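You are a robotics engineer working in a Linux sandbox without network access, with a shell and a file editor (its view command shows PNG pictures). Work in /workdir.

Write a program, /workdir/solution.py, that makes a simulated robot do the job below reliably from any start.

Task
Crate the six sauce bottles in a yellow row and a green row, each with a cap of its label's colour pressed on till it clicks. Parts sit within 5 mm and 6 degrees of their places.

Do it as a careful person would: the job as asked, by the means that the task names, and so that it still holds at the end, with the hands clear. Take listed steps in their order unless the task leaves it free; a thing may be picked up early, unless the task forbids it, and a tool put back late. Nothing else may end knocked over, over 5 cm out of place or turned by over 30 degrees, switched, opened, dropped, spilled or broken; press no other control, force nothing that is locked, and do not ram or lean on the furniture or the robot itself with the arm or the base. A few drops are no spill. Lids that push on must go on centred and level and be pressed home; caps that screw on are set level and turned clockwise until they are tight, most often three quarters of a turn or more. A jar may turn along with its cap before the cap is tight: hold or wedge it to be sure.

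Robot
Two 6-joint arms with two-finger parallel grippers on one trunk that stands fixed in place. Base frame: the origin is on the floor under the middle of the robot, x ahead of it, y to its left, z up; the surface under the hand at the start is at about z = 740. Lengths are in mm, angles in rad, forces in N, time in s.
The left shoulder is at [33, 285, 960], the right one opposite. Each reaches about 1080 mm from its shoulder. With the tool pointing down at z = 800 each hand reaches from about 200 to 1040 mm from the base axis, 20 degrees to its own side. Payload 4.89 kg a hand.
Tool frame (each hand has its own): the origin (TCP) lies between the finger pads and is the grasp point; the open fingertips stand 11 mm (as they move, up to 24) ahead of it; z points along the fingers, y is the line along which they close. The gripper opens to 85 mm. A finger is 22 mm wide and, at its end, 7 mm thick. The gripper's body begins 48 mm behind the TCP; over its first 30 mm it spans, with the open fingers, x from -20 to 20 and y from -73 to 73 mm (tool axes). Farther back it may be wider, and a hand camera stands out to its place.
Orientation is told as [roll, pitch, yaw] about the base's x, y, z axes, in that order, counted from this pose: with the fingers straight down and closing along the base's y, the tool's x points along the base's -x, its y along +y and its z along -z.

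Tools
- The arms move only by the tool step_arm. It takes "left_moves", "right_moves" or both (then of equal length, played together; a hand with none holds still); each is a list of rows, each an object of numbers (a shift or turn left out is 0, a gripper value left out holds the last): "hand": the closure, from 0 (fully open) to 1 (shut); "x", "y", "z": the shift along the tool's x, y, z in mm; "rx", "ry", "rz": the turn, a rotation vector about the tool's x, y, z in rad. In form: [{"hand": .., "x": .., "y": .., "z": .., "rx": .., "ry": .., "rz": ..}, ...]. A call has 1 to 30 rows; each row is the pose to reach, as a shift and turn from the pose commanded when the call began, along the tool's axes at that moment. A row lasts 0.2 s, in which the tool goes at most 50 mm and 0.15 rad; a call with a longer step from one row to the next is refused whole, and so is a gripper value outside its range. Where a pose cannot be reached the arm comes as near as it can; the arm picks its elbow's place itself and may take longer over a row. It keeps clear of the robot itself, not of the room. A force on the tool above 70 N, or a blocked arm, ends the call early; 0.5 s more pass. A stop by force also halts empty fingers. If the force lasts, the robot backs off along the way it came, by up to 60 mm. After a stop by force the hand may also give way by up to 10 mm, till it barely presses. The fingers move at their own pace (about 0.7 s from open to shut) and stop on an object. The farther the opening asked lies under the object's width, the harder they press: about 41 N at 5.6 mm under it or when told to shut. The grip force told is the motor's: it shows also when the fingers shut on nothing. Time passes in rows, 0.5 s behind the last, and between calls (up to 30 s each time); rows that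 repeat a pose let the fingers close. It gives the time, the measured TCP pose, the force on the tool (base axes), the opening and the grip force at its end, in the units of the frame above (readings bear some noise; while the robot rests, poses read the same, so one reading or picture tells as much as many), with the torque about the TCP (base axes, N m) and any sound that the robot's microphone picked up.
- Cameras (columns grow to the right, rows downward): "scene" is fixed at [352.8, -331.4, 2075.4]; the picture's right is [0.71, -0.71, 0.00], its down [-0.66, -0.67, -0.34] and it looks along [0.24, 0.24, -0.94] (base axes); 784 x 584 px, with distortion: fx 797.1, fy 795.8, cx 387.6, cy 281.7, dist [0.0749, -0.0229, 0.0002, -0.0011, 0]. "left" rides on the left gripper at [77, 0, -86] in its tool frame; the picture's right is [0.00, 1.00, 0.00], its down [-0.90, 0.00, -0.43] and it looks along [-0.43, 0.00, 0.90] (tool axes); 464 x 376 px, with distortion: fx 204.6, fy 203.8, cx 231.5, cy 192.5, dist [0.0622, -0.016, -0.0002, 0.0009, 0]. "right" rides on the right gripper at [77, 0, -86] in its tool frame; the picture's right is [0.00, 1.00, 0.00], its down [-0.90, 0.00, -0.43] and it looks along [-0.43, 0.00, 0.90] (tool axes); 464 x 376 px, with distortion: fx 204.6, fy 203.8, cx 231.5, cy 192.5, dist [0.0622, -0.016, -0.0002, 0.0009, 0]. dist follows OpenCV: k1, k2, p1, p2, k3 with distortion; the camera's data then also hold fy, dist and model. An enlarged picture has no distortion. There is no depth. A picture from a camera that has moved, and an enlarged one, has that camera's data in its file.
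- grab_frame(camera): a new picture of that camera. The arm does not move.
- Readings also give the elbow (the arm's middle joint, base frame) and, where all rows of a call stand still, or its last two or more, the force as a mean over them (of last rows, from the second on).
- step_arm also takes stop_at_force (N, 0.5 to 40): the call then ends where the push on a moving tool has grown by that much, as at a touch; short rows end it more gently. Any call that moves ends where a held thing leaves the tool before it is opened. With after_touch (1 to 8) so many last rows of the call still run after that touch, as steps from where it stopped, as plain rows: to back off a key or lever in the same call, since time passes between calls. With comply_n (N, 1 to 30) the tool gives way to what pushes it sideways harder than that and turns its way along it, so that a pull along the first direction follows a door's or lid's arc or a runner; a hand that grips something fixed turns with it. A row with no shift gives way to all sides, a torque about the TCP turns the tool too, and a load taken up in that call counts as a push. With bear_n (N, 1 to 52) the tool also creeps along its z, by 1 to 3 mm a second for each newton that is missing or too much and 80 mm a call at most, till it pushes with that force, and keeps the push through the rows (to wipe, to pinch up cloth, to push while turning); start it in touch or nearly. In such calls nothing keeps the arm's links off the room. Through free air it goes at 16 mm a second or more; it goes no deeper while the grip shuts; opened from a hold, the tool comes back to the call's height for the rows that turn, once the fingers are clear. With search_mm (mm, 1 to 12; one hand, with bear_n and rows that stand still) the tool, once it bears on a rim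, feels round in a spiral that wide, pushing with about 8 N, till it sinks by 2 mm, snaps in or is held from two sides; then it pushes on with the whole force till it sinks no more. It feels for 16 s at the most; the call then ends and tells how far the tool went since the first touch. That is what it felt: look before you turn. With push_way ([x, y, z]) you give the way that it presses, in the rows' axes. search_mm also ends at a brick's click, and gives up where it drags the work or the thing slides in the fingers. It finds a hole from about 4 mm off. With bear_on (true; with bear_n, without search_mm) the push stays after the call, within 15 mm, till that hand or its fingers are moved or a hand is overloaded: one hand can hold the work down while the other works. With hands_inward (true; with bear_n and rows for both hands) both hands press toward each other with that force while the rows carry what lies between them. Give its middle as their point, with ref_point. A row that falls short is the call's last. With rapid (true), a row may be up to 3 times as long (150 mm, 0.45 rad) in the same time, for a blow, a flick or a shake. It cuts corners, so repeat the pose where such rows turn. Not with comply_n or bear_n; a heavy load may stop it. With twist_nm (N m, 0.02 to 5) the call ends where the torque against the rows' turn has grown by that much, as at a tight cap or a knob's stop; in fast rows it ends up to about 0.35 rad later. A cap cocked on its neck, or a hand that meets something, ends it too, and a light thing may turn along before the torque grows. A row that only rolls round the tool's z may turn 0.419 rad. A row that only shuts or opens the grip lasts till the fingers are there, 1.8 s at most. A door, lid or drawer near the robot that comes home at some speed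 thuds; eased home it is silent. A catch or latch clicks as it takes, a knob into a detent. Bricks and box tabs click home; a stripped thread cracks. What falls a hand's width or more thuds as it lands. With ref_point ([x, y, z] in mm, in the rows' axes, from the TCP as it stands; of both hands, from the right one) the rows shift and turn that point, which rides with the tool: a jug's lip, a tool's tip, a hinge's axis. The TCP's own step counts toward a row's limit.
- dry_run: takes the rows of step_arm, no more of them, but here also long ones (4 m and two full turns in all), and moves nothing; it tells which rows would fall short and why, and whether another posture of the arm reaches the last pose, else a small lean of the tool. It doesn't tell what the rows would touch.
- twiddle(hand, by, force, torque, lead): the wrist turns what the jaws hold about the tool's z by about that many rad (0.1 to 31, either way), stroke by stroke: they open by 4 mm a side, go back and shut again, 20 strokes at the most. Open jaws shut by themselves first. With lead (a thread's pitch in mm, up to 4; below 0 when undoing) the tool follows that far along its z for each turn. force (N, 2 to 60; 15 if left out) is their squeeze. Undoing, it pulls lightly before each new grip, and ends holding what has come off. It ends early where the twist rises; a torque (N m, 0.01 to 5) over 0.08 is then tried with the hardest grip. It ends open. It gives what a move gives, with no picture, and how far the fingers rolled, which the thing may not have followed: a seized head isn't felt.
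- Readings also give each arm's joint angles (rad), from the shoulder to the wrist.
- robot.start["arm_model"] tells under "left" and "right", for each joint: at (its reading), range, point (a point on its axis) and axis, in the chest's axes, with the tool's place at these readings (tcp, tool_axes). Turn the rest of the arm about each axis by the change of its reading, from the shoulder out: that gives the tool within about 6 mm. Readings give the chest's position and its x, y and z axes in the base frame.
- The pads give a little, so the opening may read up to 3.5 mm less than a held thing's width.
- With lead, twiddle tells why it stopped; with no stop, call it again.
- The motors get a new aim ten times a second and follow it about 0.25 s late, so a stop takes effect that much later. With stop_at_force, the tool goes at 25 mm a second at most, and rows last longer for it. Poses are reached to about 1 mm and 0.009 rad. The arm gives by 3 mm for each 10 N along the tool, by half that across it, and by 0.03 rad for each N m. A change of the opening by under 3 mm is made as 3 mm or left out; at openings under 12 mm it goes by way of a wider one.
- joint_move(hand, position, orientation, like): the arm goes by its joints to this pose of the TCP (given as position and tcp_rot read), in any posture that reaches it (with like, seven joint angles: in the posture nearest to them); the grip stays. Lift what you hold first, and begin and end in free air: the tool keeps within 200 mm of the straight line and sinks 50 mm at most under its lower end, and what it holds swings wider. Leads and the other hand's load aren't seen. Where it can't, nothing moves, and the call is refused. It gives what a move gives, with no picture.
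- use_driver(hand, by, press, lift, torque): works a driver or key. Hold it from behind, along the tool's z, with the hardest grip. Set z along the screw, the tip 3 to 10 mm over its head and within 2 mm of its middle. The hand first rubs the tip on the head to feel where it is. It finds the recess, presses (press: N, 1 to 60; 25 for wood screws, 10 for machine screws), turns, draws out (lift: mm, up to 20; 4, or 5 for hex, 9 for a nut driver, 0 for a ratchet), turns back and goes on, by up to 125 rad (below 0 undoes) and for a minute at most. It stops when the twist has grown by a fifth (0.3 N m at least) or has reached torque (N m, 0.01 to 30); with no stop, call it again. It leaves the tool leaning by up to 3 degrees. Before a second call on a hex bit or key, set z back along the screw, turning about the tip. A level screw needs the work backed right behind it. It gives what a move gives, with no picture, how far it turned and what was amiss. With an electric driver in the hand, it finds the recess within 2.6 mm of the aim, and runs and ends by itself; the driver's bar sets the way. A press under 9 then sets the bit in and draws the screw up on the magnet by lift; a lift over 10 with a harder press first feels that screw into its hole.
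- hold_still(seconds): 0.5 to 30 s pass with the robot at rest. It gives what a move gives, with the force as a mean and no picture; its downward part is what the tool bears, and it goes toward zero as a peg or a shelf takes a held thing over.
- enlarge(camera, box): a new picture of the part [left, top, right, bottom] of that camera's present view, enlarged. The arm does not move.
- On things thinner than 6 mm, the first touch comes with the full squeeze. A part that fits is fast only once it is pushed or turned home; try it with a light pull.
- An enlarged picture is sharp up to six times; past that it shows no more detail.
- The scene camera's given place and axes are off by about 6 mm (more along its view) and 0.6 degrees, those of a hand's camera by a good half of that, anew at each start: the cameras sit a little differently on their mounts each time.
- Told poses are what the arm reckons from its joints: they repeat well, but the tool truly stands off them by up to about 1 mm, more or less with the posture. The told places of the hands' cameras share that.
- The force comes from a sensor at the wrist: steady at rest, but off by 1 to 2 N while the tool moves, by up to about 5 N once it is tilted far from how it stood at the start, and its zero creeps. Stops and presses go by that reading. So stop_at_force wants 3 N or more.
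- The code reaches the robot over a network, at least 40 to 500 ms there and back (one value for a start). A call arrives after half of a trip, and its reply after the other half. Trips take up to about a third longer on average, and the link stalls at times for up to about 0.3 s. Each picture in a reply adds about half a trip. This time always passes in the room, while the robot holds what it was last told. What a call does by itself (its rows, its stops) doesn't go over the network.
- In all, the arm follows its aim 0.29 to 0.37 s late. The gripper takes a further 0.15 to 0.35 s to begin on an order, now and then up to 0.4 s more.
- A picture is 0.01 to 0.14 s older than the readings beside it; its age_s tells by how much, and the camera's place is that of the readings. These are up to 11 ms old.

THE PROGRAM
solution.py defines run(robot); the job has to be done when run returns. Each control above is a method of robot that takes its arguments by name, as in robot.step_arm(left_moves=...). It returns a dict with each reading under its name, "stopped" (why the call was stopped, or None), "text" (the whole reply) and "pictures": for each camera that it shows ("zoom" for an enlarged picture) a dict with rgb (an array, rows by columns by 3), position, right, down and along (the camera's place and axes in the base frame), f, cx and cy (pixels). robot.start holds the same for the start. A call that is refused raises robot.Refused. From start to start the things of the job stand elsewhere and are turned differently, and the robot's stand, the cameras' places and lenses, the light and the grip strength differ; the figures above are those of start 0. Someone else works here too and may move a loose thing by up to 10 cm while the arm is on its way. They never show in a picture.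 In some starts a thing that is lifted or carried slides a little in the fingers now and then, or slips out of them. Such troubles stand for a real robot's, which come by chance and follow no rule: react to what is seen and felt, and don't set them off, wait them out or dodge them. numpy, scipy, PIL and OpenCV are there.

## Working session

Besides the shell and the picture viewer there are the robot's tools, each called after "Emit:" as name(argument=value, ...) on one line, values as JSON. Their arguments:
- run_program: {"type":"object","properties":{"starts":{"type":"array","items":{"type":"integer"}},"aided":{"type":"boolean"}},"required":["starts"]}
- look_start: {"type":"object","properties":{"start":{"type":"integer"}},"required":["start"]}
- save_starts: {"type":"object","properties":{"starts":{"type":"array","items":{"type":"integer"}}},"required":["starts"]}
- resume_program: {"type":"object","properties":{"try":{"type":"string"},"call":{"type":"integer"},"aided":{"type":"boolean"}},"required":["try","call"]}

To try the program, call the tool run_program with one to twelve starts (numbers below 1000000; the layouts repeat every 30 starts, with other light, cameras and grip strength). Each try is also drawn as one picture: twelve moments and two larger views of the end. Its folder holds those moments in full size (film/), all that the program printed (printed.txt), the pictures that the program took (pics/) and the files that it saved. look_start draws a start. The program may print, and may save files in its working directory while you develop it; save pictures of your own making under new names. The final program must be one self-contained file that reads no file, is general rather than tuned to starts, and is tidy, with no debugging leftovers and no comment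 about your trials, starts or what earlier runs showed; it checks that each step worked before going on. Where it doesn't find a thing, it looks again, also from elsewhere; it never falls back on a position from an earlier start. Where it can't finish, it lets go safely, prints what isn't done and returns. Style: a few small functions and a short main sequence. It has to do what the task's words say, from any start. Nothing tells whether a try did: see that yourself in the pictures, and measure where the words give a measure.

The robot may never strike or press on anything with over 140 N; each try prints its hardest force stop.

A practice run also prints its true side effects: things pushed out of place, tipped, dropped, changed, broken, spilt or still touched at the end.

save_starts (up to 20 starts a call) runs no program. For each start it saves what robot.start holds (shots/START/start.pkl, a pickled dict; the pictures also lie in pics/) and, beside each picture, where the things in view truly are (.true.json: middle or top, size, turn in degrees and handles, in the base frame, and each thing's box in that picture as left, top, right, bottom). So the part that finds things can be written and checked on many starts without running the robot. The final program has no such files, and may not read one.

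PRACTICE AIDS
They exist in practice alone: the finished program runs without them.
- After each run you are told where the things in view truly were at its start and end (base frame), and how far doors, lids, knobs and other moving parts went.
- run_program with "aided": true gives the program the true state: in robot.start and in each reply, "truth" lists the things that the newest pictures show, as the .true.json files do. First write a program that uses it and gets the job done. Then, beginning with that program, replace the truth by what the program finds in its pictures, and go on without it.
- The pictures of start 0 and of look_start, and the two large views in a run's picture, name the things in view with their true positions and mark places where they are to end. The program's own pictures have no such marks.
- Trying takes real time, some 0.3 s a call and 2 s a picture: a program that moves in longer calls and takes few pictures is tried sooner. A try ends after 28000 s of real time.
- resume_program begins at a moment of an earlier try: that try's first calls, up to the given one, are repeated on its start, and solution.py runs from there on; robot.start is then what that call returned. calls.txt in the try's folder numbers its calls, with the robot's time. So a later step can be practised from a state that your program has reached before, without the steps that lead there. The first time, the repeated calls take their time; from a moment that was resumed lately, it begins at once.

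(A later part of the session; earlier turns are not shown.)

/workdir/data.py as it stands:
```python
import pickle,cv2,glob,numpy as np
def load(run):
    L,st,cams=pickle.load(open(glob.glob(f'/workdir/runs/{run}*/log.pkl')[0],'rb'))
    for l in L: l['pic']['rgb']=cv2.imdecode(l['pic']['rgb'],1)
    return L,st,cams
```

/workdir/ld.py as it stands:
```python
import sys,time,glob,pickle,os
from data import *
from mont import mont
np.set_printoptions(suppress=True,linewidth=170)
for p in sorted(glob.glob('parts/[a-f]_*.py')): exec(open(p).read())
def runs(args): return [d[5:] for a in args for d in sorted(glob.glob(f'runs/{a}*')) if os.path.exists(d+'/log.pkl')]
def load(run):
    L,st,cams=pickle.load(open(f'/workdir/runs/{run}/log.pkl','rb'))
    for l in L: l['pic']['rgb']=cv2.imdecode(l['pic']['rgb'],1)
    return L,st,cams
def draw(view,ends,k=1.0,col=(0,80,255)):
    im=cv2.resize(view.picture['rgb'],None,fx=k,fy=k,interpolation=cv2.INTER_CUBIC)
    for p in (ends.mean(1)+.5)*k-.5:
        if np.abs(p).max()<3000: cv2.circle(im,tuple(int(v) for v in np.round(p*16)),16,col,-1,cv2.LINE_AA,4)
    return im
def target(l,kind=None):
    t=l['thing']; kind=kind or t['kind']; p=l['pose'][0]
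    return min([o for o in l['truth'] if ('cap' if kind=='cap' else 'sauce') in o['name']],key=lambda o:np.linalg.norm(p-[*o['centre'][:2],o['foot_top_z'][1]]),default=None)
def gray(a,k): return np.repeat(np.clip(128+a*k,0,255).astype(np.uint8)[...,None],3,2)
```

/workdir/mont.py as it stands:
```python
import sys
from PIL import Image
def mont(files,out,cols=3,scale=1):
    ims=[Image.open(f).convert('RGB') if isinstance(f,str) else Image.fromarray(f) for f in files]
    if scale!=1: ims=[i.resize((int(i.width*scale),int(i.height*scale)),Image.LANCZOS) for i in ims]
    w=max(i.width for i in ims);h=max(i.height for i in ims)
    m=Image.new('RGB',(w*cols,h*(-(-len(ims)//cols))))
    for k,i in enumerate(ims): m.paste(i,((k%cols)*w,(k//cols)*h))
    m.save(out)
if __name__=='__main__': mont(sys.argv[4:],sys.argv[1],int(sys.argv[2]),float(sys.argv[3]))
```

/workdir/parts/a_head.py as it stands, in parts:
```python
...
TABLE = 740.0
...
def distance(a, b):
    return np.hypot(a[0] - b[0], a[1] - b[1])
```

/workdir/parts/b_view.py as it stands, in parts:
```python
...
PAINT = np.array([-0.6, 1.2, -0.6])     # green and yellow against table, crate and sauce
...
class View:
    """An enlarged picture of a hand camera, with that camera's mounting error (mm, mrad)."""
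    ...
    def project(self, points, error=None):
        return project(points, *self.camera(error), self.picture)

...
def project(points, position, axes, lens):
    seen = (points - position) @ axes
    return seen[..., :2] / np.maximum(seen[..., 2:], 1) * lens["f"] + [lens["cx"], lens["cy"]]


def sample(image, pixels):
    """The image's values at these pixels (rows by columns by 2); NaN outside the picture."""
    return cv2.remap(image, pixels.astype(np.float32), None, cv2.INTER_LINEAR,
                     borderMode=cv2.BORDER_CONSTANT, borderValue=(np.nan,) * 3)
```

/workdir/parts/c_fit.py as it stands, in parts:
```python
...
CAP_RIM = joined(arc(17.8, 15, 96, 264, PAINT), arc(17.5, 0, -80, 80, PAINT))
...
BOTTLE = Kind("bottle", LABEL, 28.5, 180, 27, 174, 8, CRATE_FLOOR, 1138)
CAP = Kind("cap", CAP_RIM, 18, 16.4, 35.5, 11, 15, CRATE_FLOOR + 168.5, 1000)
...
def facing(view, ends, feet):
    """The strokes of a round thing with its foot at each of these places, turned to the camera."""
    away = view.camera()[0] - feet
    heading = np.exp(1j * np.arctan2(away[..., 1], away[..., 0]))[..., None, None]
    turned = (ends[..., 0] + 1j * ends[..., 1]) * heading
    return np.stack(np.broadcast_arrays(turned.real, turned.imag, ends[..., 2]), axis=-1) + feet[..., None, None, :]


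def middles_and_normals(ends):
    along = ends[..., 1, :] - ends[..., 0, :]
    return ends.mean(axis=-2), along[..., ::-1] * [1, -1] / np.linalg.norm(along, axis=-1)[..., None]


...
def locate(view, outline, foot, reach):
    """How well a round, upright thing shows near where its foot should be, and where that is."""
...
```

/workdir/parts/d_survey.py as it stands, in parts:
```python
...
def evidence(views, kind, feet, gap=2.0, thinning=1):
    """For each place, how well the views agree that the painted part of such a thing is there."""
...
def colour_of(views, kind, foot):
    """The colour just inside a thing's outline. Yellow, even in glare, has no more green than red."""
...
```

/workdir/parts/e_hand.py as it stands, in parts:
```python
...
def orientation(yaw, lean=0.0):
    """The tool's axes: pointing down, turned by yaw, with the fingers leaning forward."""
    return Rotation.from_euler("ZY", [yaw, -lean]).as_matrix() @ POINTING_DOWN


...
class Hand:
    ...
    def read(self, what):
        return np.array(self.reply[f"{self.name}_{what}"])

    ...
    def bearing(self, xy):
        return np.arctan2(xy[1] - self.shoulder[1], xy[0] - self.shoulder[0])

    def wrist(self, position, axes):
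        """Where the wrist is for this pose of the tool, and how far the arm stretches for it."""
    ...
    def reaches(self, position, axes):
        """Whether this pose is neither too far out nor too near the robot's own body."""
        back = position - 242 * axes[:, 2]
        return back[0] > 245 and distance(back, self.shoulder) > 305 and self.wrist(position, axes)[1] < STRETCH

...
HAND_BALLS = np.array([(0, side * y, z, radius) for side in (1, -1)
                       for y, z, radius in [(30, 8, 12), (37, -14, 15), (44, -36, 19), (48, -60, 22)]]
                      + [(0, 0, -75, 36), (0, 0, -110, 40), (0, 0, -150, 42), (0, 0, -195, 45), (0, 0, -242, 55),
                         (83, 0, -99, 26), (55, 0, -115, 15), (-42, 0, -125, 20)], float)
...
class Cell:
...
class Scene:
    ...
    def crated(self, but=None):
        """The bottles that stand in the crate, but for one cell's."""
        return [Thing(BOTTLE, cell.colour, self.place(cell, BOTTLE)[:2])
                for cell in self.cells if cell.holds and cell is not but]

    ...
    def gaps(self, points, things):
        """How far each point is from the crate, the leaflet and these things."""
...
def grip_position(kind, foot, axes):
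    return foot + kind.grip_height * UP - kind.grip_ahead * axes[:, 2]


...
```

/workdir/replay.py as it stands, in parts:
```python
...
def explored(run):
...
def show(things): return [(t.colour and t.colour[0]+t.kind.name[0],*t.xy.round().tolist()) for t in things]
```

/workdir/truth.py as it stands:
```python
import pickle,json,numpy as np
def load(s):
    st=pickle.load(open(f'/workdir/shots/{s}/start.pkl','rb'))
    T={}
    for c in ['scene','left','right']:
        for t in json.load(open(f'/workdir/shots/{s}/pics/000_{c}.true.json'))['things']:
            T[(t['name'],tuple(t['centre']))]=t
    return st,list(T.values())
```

View /workdir/v/m.png

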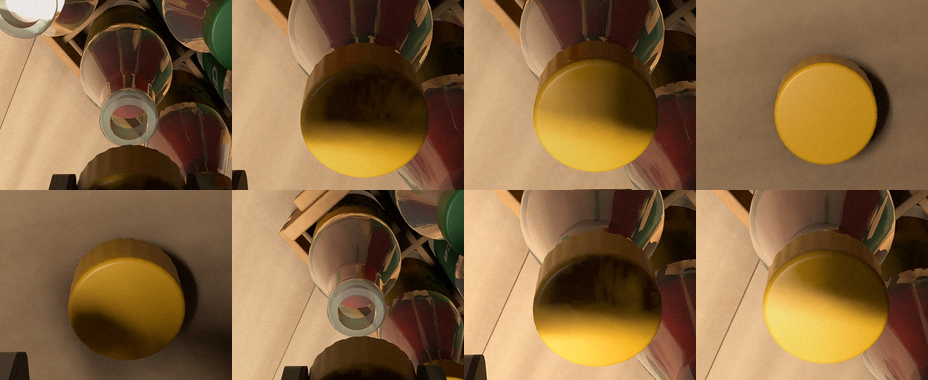

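```bash
cd /workdir; cat > t.py <<'EOF'
exec(open('replay.py').read())
Z,err,sc=explored('018_start109'); print(sc.crate,sc.leaflet,show(sc.loose))
print([p['file'].split('/')[-1][:3] for p in Z])
for k,p in enumerate(Z[24:75]): print(24+k,p['file'][-12:-9],p['position'],p['rgb'].shape)
EOF
python t.py; python mont.py v/m.png 6 0.4 $(ls runs/018_start105/pics/*_zoom.png | tail -n +40 | head -18)
```

```text
[636.48550011  30.59385031  -1.548256  ] [867. 141.   0.] [('yb', 641.0, 300.0), ('gb', 703.0, -176.0), ('yb', 797.0, 196.0), ('gb', 565.0, -154.0), ('gb', 855.0, 406.0), ('yb', 587.0, -256.0), ('gc', 521.0, -10.0), ('gc', 721.0, 330.0), ('gc', 429.0, 288.0), ('yc', 455.0, -136.0), ('yc', 379.0, 106.0), ('yc', 439.0, 206.0)]
['002', '003', '004', '005', '008', '009', '010', '011', '013', '014', '015', '016', '019', '020', '021', '022', '026', '028', '031', '033', '037', '040', '042', '045', '051', '053', '061', '064', '070', '077', '079', '087', '089', '096', '100', '102', '110', '112', '118', '124', '126', '134', '140', '147', '152', '154', '160', '161', '162', '163', '165', '166', '167', '168', '170', '171', '172', '173', '176', '177', '178', '179', '183', '186', '188', '194', '195', '196', '198', '200', '201', '202', '203', '205', '206', '207', '208', '210', '211', '212', '213', '218', '220', '228', '233', '240', '243', '245', '253', '258', '265', '269', '271', '278', '280', '285', '291', '293', '299', '302', '307', '311', '313', '320', '322', '327', '331', '334', '341', '346', '353', '357', '359', '367', '372', '378', '383', '385', '392', '397', '404']
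24 051 [ 778.8  407.2 1086.5] (380, 464, 3)
25 053 [ 779.5  405.4 1054.8] (380, 464, 3)
26 061 [ 609.1   11.3 1225.6] (380, 464, 3)
27 064 [ 610.6   12.2 1107.9] (380, 464, 3)
28 070 [ 610.3   13.3 1067. ] (380, 464, 3)
29 077 [ 630.9 -203.  1086. ] (380, 464, 3)
30 079 [ 630.  -202.6 1053.1] (380, 464, 3)
31 087 [ 621.4  -27.  1224.1] (380, 464, 3)
32 089 [ 621.6  -26.7 1108.3] (380, 464, 3)
33 096 [ 620.9  -28.5 1065.9] (380, 464, 3)
34 100 [ 496.2 -190.5 1085. ] (380, 464, 3)
35 102 [ 495.6 -190.2 1052.7] (380, 464, 3)
36 110 [ 625.6   35.3 1223.8] (380, 464, 3)
37 112 [ 625.3   34.8 1108. ] (380, 464, 3)
38 118 [ 623.7   34.2 1066.4] (380, 464, 3)
39 124 [ 356.3  313.2 1087.4] (380, 464, 3)
40 126 [357.  313.1 898. ] (380, 464, 3)
41 134 [ 623.3   24.8 1095.5] (380, 464, 3)
42 140 [ 623.8   26.5 1080.6] (380, 464, 3)
43 147 [ 623.3   26.7 1091.5] (380, 464, 3)
44 152 [ 439.7  -26.3 1080.3] (380, 464, 3)
45 154 [439.9 -25.9 891.3] (380, 464, 3)
46 160 [ 433.4  310.3 1261.6] (380, 464, 3)
47 161 [ 433.4  310.3 1261.5] (380, 464, 3)
48 162 [ 432.4 -109.5 1259.3] (380, 464, 3)
49 163 [ 432.4 -109.5 1259.3] (380, 464, 3)
50 165 [ 600.2  310.  1248.1] (380, 464, 3)
51 166 [ 599.8  310.  1248.2] (380, 464, 3)
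52 167 [ 599.7 -109.4 1247. ] (380, 464, 3)
53 168 [ 599.6 -109.4 1247. ] (380, 464, 3)
54 170 [ 600.   109.9 1247.7] (380, 464, 3)
55 171 [ 599.9  110.1 1247.7] (380, 464, 3)
56 172 [ 599.3 -309.9 1246.9] (380, 464, 3)
57 173 [ 599.3 -309.9 1246.9] (380, 464, 3)
58 176 [ 432.7  111.  1262.5] (380, 464, 3)
59 177 [ 432.8  111.  1262.4] (380, 464, 3)
60 178 [ 432.9 -310.3 1260.3] (380, 464, 3)
61 179 [ 432.9 -310.3 1260.3] (380, 464, 3)
62 183 [ 438.6  -26.4 1081. ] (380, 464, 3)
63 186 [440.3 -26.6 890.8] (380, 464, 3)
64 188 [440.4 -26.4 911.3] (380, 464, 3)
65 194 [ 284.2  265.5 1262.7] (380, 464, 3)
66 195 [ 284.2  265.4 1262.7] (380, 464, 3)
67 196 [ 283.9 -154.7 1261.9] (380, 464, 3)
68 198 [ 284.  -154.7 1261.9] (380, 464, 3)
69 200 [ 450.2  264.5 1247.7] (380, 464, 3)
70 201 [ 450.   264.6 1247.7] (380, 464, 3)
71 202 [ 449.  -154.7 1247.9] (380, 464, 3)
72 203 [ 448.9 -154.7 1247.9] (380, 464, 3)
73 205 [ 449.1   64.9 1248. ] (380, 464, 3)
74 206 [ 449.1   65.2 1248.1] (380, 464, 3)
```

View /workdir/v/m.png

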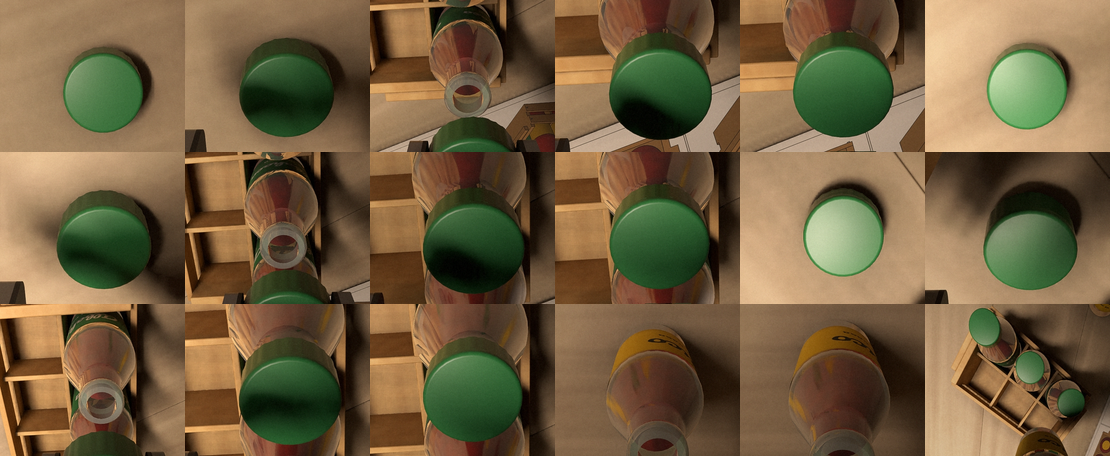

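```bash
cd /workdir; cat > t.py <<'EOF'
exec(open('replay.py').read())
Z,err,sc=explored('018_start109')
ims=[]
for k in (39,40,44,45,62,63,64,81,82):
    v=View(Z[k],err[0 if Z[k]['position'][1]>100 else 1]); foot=np.array([429,288,TABLE]) if k<44 else np.array([521,-10,TABLE])
    s,f=locate(v,CAP_RIM,foot,10); ends,mixes=CAP_RIM
    m,n=middles_and_normals(v.project(facing(v,ends,f))); pt=sample(v.log,(m+4*n)[None])[0]
    print(k,round(s,2),f.round(1),colour_of([v],CAP,f),np.nanpercentile(pt@[-1,1,0],[20,50,80]).round(2),np.exp(np.nanmedian(pt,0)).round()-15)
    ims.append(draw(v,v.project(facing(v,ends,f))))
mont(ims,'v/m.png',3,0.8)
EOF
python t.py
```

```text
39 0.95 [430.  287.6 740. ] green [0.02 0.63 0.69] [ 68. 122.  68.]
40 0.96 [430.5 286.8 740. ] green [0.07 0.56 0.64] [46. 82. 44.]
44 0.96 [521.9 -10.1 740. ] green [-0.02  0.55  0.57] [45. 84. 44.]
45 0.97 [522.2 -10.5 740. ] yellow [-0.05  0.06  0.11] [42. 44. 17.]
62 0.96 [521.8  -9.9 740. ] green [-0.02  0.56  0.58] [43. 80. 42.]
63 0.01 [519.2  -4.7 740. ] None [-0.29 -0.28 -0.26] [86. 62. 40.]
64 0.1 [524.7  -9.9 740. ] None [-0.27 -0.25 -0.24] [85. 63. 43.]
81 0.02 [518.4  -6.  740. ] None [-0.12 -0.12 -0.12] [185. 162. 134.]
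82 0.01 [526.1 -10.2 740. ] None [-0.13 -0.12 -0.12] [187. 163. 131.]
```

View /workdir/v/m.png

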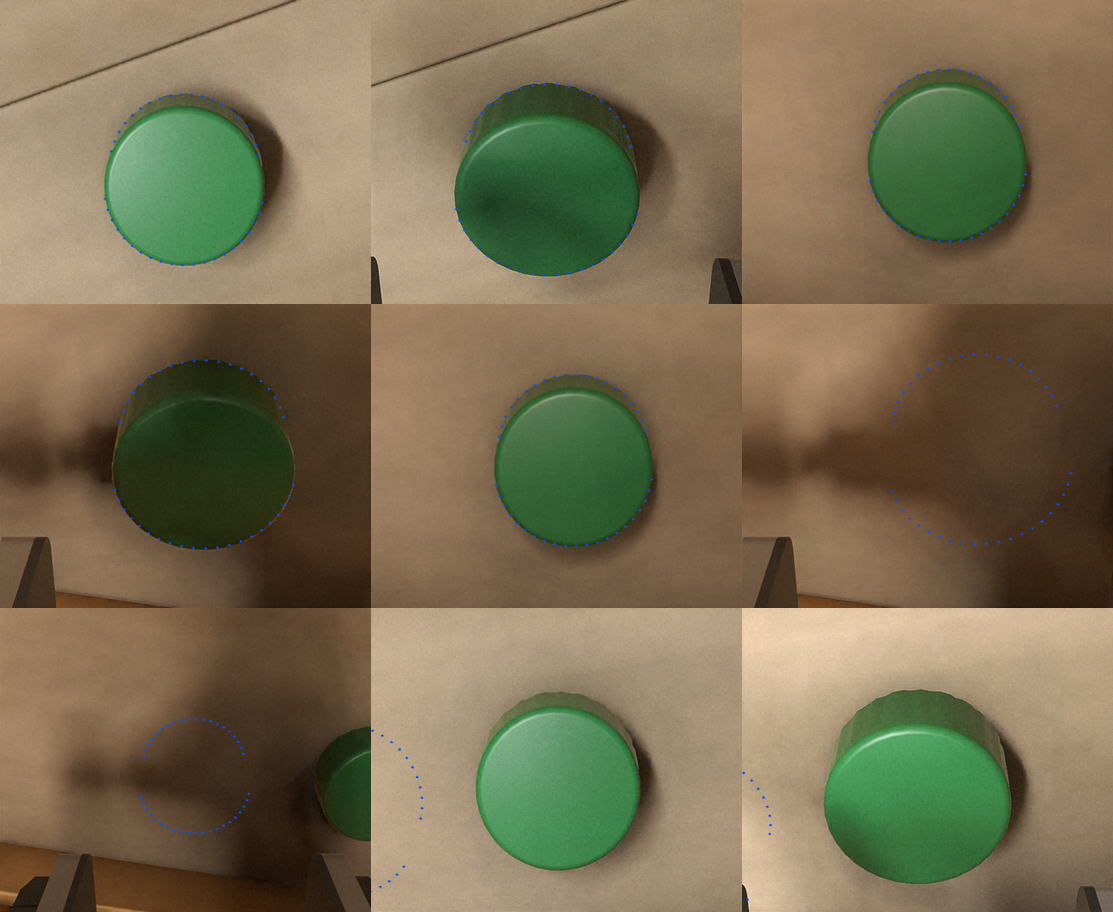

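```bash
cd /workdir; cat > t.py <<'EOF'
exec(open('replay.py').read())
st,T=truth.load(20); hands=[Hand(types.SimpleNamespace(start=st),n) for n in('left','right')]
sc=Scene(np.array([716.86,23.49,-1.499]),np.array([912,-60,-0.052]))
sc.cells=[Cell('green',(66*u,33*s),[BOTTLE]) for u in(-1,0,1) for s in(1,-1)]
foot=np.array([837,43,TABLE])
for name,oth in(('full',sc.crated()),('empty',[])):
  for h in hands:
    print(name,h.name,'bearing',round(np.degrees(h.bearing(foot))))
    yaws=np.arange(-180,181,15); print('     ',' '.join('%4d'%y for y in yaws))
    for lean in np.radians([-28,-16,-8,0,8,16,24]):
        out=[]
        for yaw in np.radians(yaws):
            A=orientation(yaw,lean);P=grip_position(CAP,foot,A)
            balls=np.vstack([P+HAND_BALLS[:,:3]@A.T,h.wrist(P,A)[0]]); room=(sc.gaps(balls,oth)-np.r_[HAND_BALLS[:,3],60]).min()
            out.append('%4d'%room if h.reaches(np.r_[P[:2],1000],A) and room>-5 else '   .' if room<=-5 else '   x')
        print('%5d'%round(np.degrees(lean)),' '.join(out))
EOF
python t.py; python ev_plan.py
```

```text
full left bearing -26
      -180 -165 -150 -135 -120 -105  -90  -75  -60  -45  -30  -15    0   15   30   45   60   75   90  105  120  135  150  165  180
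  -28    .    .    .    .    .    .    .    .    x    x    x    x    x    x    x    x    x   -4    .    .    .    .    .    .    .
  -16    .    .    .    .    .    .    .    .    x    x    x    x    .    .    x    x    x    .    .    .    .    .    .    .    .
   -8    .    .    .    .    .    .    .    .    .    .    .    .    .    .    .    x    x    .    .    .    .    .    .    0    .
    0    6    4    8   -1    .    .    .    .    .    .    .    .    .    .    .    .    .    .    .    .    .    .    3   11    6
    8    x    x    x    x    x    .    .    .    .    .    .    .    .    .    .    .    .    .    .    .    .    x    x    x    x
   16    .    x    x    x    x    .    .    .    .    .    .    .    .    .    .    .    .    .    .    .    x    x    x    .    .
   24    .    .    .    x    x    .    .    .    .    .    .    .    .    .    .    .    .    .    .    .    x    x    .    .    .
full right bearing 31
      -180 -165 -150 -135 -120 -105  -90  -75  -60  -45  -30  -15    0   15   30   45   60   75   90  105  120  135  150  165  180
  -28    .    .    .    .    .    .    .    .    x    x    x    x    x    x    x    x    x    x    .    .    .    .    .    .    .
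  -16    .    .    .    .    .    .    .    .    x    x    x    x    .    .    x    x    x    .    .    .    .    .    .    .    .
   -8    .    .    .    .    .    .    .    .    .    .    .    .    .    .    .    x    x    .    .    .    .    .    .    x    .
    0    x    x    x    x    .    .    .    .    .    .    .    .    .    .    .    .    .    .    .    .    .    .    x    x    x
    8    x    x    x    x    x    .    .    .    .    .    .    .    .    .    .    .    .    .    .    .    .    x    x    x    x
   16    .    x    x    x    x    .    .    .    .    .    .    .    .    .    .    .    .    .    .    .    x    x    x    .    .
   24    .    .    .    x    x    .    .    .    .    .    .    .    .    .    .    .    .    .    .    .    x    x    .    .    .
empty left bearing -26
      -180 -165 -150 -135 -120 -105  -90  -75  -60  -45  -30  -15    0   15   30   45   60   75   90  105  120  135  150  165  180
  -28    .    .    .    .    .    .    .    .    x    x    x    x    x    x    x    x    x   -4    .    .    .    .    .    .    .
  -16   -4   -4    .    .    .    .    .    .    x    x    x    x    x    x    x    x    x    .    .    .    .    .    .    .   -4
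   -8    7    7    0    .    .    .    .    .    .    x    x    x    x    x    x    x    x    .    .    .    .    .    .    4    7
    0   19   19    9   -1    .    .    .    .    .    .    3   14   17   17    9   -1    .    .    .    .    .    .    3   14   19
    8    x    x    x    x    x    .    .    .    .    .    .    4    4    4    0    .    .    .    .    .    .    x    x    x    x
   16    .    x    x    x    x    .    .    .    .    .    .    .    .    .    .    .    .    .    .    .    x    x    x    .    .
   24    .    .    .    x    x    .    .    .    .    .    .    .    .    .    .    .    .    .    .    .    x    x    .    .    .
empty right bearing 31
      -180 -165 -150 -135 -120 -105  -90  -75  -60  -45  -30  -15    0   15   30   45   60   75   90  105  120  135  150  165  180
  -28    .    .    .    .    .    .    .    .    x    x    x    x    x    x    x    x    x    x    .    .    .    .    .    .    .
  -16   -4   -4    .    .    .    .    .    .    x    x    x    x    x    x    x    x    x    .    .    .    .    .    .    .   -4
   -8    x    x    0    .    .    .    .    .    .    x    x    x    x    x    x    x    x    .    .    .    .    .    .    x    x
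    0    x    x    x    x    .    .    .    .    .    .    x    x    x    x    x    x    .    .    .    .    .    .    x    x    x
    8    x    x    x    x    x    .    .    .    .    .    .    x    x    x    0    .    .    .    .    .    .    x    x    x    x
   16    .    x    x    x    x    .    .    .    .    .    .    .    .    .    .    .    .    .    .    .    x    x    x    .    .
   24    .    .    .    x    x    .    .    .    .    .    .    .    .    .    .    .    .    .    .    .    x    x    .    .    .
0 12 r99/16 l64/4 r53/0 r33/4 r27/0 l26/0 r99/8 l99/8 l84/0 r58/0 r99/0 r89/0
1 12 r69/0 r33/0 r54/0 r19/0 r62/0 r23/4 r99/0 l75/0 l99/8 r29/0 l99/0 l19/8
2 12 l99/0 r32/0 l99/0 r99/0 r49/0 r25/0 l99/0 l99/8 r99/0 l97/0 l24/0 l21/8
3 12 l52/0 l56/0 r99/0 r73/0 l20/0 l37/0 l86/0 r99/8 l99/8 r26/0 r25/0 r19/0
4 12 l99/0 r99/0 l99/0 r56/0 l45/0 l41/0 l83/0 l99/8 r99/0 r76/0 l27/0 l21/8
5 12 r80/4 l99/4 l99/0 r63/0 l94/0 l38/0 r99/0 l55/8 l99/8 l99/0 r77/0 l99/0
6 12 l62/0 l99/0 r99/0 l78/0 r21/0 l41/0 r99/4 l78/0 l99/0 l99/0 r48/0 l48/0
7 12 l99/4 r39/0 l99/0 l50/0 r99/0 l28/0 r85/0 l34/8 l99/8 l99/0 l99/0 l57/0
8 12 r96/0 l99/0 r99/0 r53/0 r45/0 r72/0 r99/0 l48/8 l86/8 l36/0 l99/0 r45/0
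9 12 l69/0 r41/0 r56/4 l25/0 r58/0 r19/24 r99/0 l99/8 l47/8 l19/0 r25/0 l25/0
10 12 l99/0 r99/0 r99/0 r33/0 r20/0 l17/0 l99/0 r99/0 l29/8 r69/0 r99/0 l64/0
11 12 l89/16 r51/4 r98/0 l40/4 l24/0 l63/0 l53/8 l99/8 r34/0 l99/0 l45/0 r55/0
12 12 r69/0 l87/0 r87/4 l20/0 r94/0 r19/4 l69/0 l99/8 r99/0 l89/0 r20/0 l19/4
13 12 l99/4 r73/0 r99/0 l99/0 r64/0 r20/0 l99/0 l33/8 r99/0 l45/0 l45/0 l27/0
14 12 r35/0 l48/0 l61/0 l35/0 l28/0 r24/0 l99/0 l99/8 r81/0 r99/0 l21/0 l22/4
15 12 l65/0 r46/0 r99/0 l27/0 l19/0 l15/4 l99/0 l99/0 r99/8 r99/0 l99/0 l55/0
16 12 l58/0 r79/0 r99/0 r24/0 r44/0 r16/0 r99/0 l99/8 l77/8 l89/0 r20/8 l21/4
17 12 l99/4 r99/0 l99/0 l91/0 l41/0 l29/0 l99/0 r74/4 l40/8 l39/0 r98/0 l72/0
18 12 r99/0 l99/0 r88/0 r39/0 r25/0 l43/0 l99/0 l99/8 r99/0 l99/0 l99/0 r99/0
19 12 l74/0 r68/0 r32/0 l25/0 r24/8 l23/8 r99/0 l99/8 l91/8 l51/0 r87/0 l99/0
20 12 r58/0 l71/0 r56/16 r22/0 r26/0 l24/4 r99/0 l99/8 l43/8 r22/0 r98/0 l5/0
21 12 l72/0 r63/0 r99/0 l37/0 r17/0 l20/8 l65/0 r99/8 l99/0 l20/4 r24/0 r20/0
22 12 l75/0 r99/0 r56/0 l79/0 r64/0 l50/0 l54/0 l99/8 r53/0 l59/0 l76/0 r20/0
23 12 r99/4 r84/0 l51/8 r49/0 r91/0 l19/8 l56/0 l99/4 r63/8 l99/0 l96/0 r21/0
24 12 r99/0 r86/0 r34/0 l33/0 l20/0 l15/4 r99/0 l99/0 l99/0 l99/0 r23/0 r21/12
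25 12 l31/8 r90/0 r60/0 l50/0 r37/0 r36/0 l95/0 r99/0 l99/8 r22/0 r81/0 l99/0
26 12 r77/0 l60/0 r44/0 r33/0 r36/0 r99/0 l80/0 l99/0 r95/8 l73/0 l25/0 l22/8
27 12 l56/0 r93/0 r99/0 r99/0 l26/0 r20/0 r99/0 l91/0 l99/0 l99/0 r47/0 l85/0
28 12 l46/0 r71/0 r99/0 l44/0 r53/0 l29/0 r99/0 l99/8 l68/8 l32/0 l68/0 r24/0
29 12 r93/0 l99/0 r50/0 r45/0 l21/0 r21/8 r99/0 l99/0 r37/8 l99/0 l58/0 r87/0
```

```bash
cd /workdir; cat > ev_col3.py <<'EOF'
exec(open('ld.py').read())
def val(views,kind,foot):
    ends,mixes=kind.outline; paint=[]
    for view in views:
        if evidence([view],kind,foot[None])[0]>0.25:
            m,n=middles_and_normals(view.project(facing(view,ends,foot))); paint.append(sample(view.log,(m+4*np.sign(mixes@PAINT)[:,None]*n)[None]))
    return np.nanpercentile(np.array(paint)@[-1,1,0],80) if paint else np.nan
R={}
for run in runs(['011','012','013','015','017']):
    L,st,_=load(run)
    for a,b in zip(L,L[1:]):
        if a['tag'][:2]==['sight','pick']==b['tag'][:2] and a['pose'][0][2]>990 and b['pose'][0][2]<985 and b['truth']:
            kind=CAP if b['pose'][0][2]<900 else BOTTLE; p=b['pose'][0]
            T=[t for t in b['truth'] if ('cap' if kind is CAP else 'sauce') in t['name']]
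            if not T: continue
            t=min(T,key=lambda t:distance(t['centre'],p))
            if distance(t['centre'],p)>35: continue
            foot=np.r_[t['centre'][:2],TABLE]; va,vb=View(a['pic'],a['error']),View(b['pic'],b['error'])
            s,foot=locate(vb,kind.outline,foot,4)
            if s>0.45: R.setdefault((kind.name,t['name'].split()[0]),[]).append([val([va],kind,foot),val([vb],kind,foot),val([va,vb],kind,foot)])
for k,v in R.items():
    v=np.array(v); print(k,len(v),'min',np.nanmin(v,0).round(2),'max',np.nanmax(v,0).round(2),'nan',np.isnan(v).sum(0))
EOF
python ev_col3.py
```

```text
('bottle', 'green') 112 min [0.15 0.2  0.18] max [0.52 0.53 0.53] nan [0 0 0]
('cap', 'green') 216 min [0.3  0.23 0.33] max [0.79 0.72 0.75] nan [10  0  0]
('bottle', 'yellow') 110 min [-0.43 -0.44 -0.44] max [-0.15 -0.16 -0.16] nan [0 0 0]
('cap', 'yellow') 181 min [-0.38 -0.43 -0.39] max [-0.02 -0.01 -0.01] nan [15  0  0]
```

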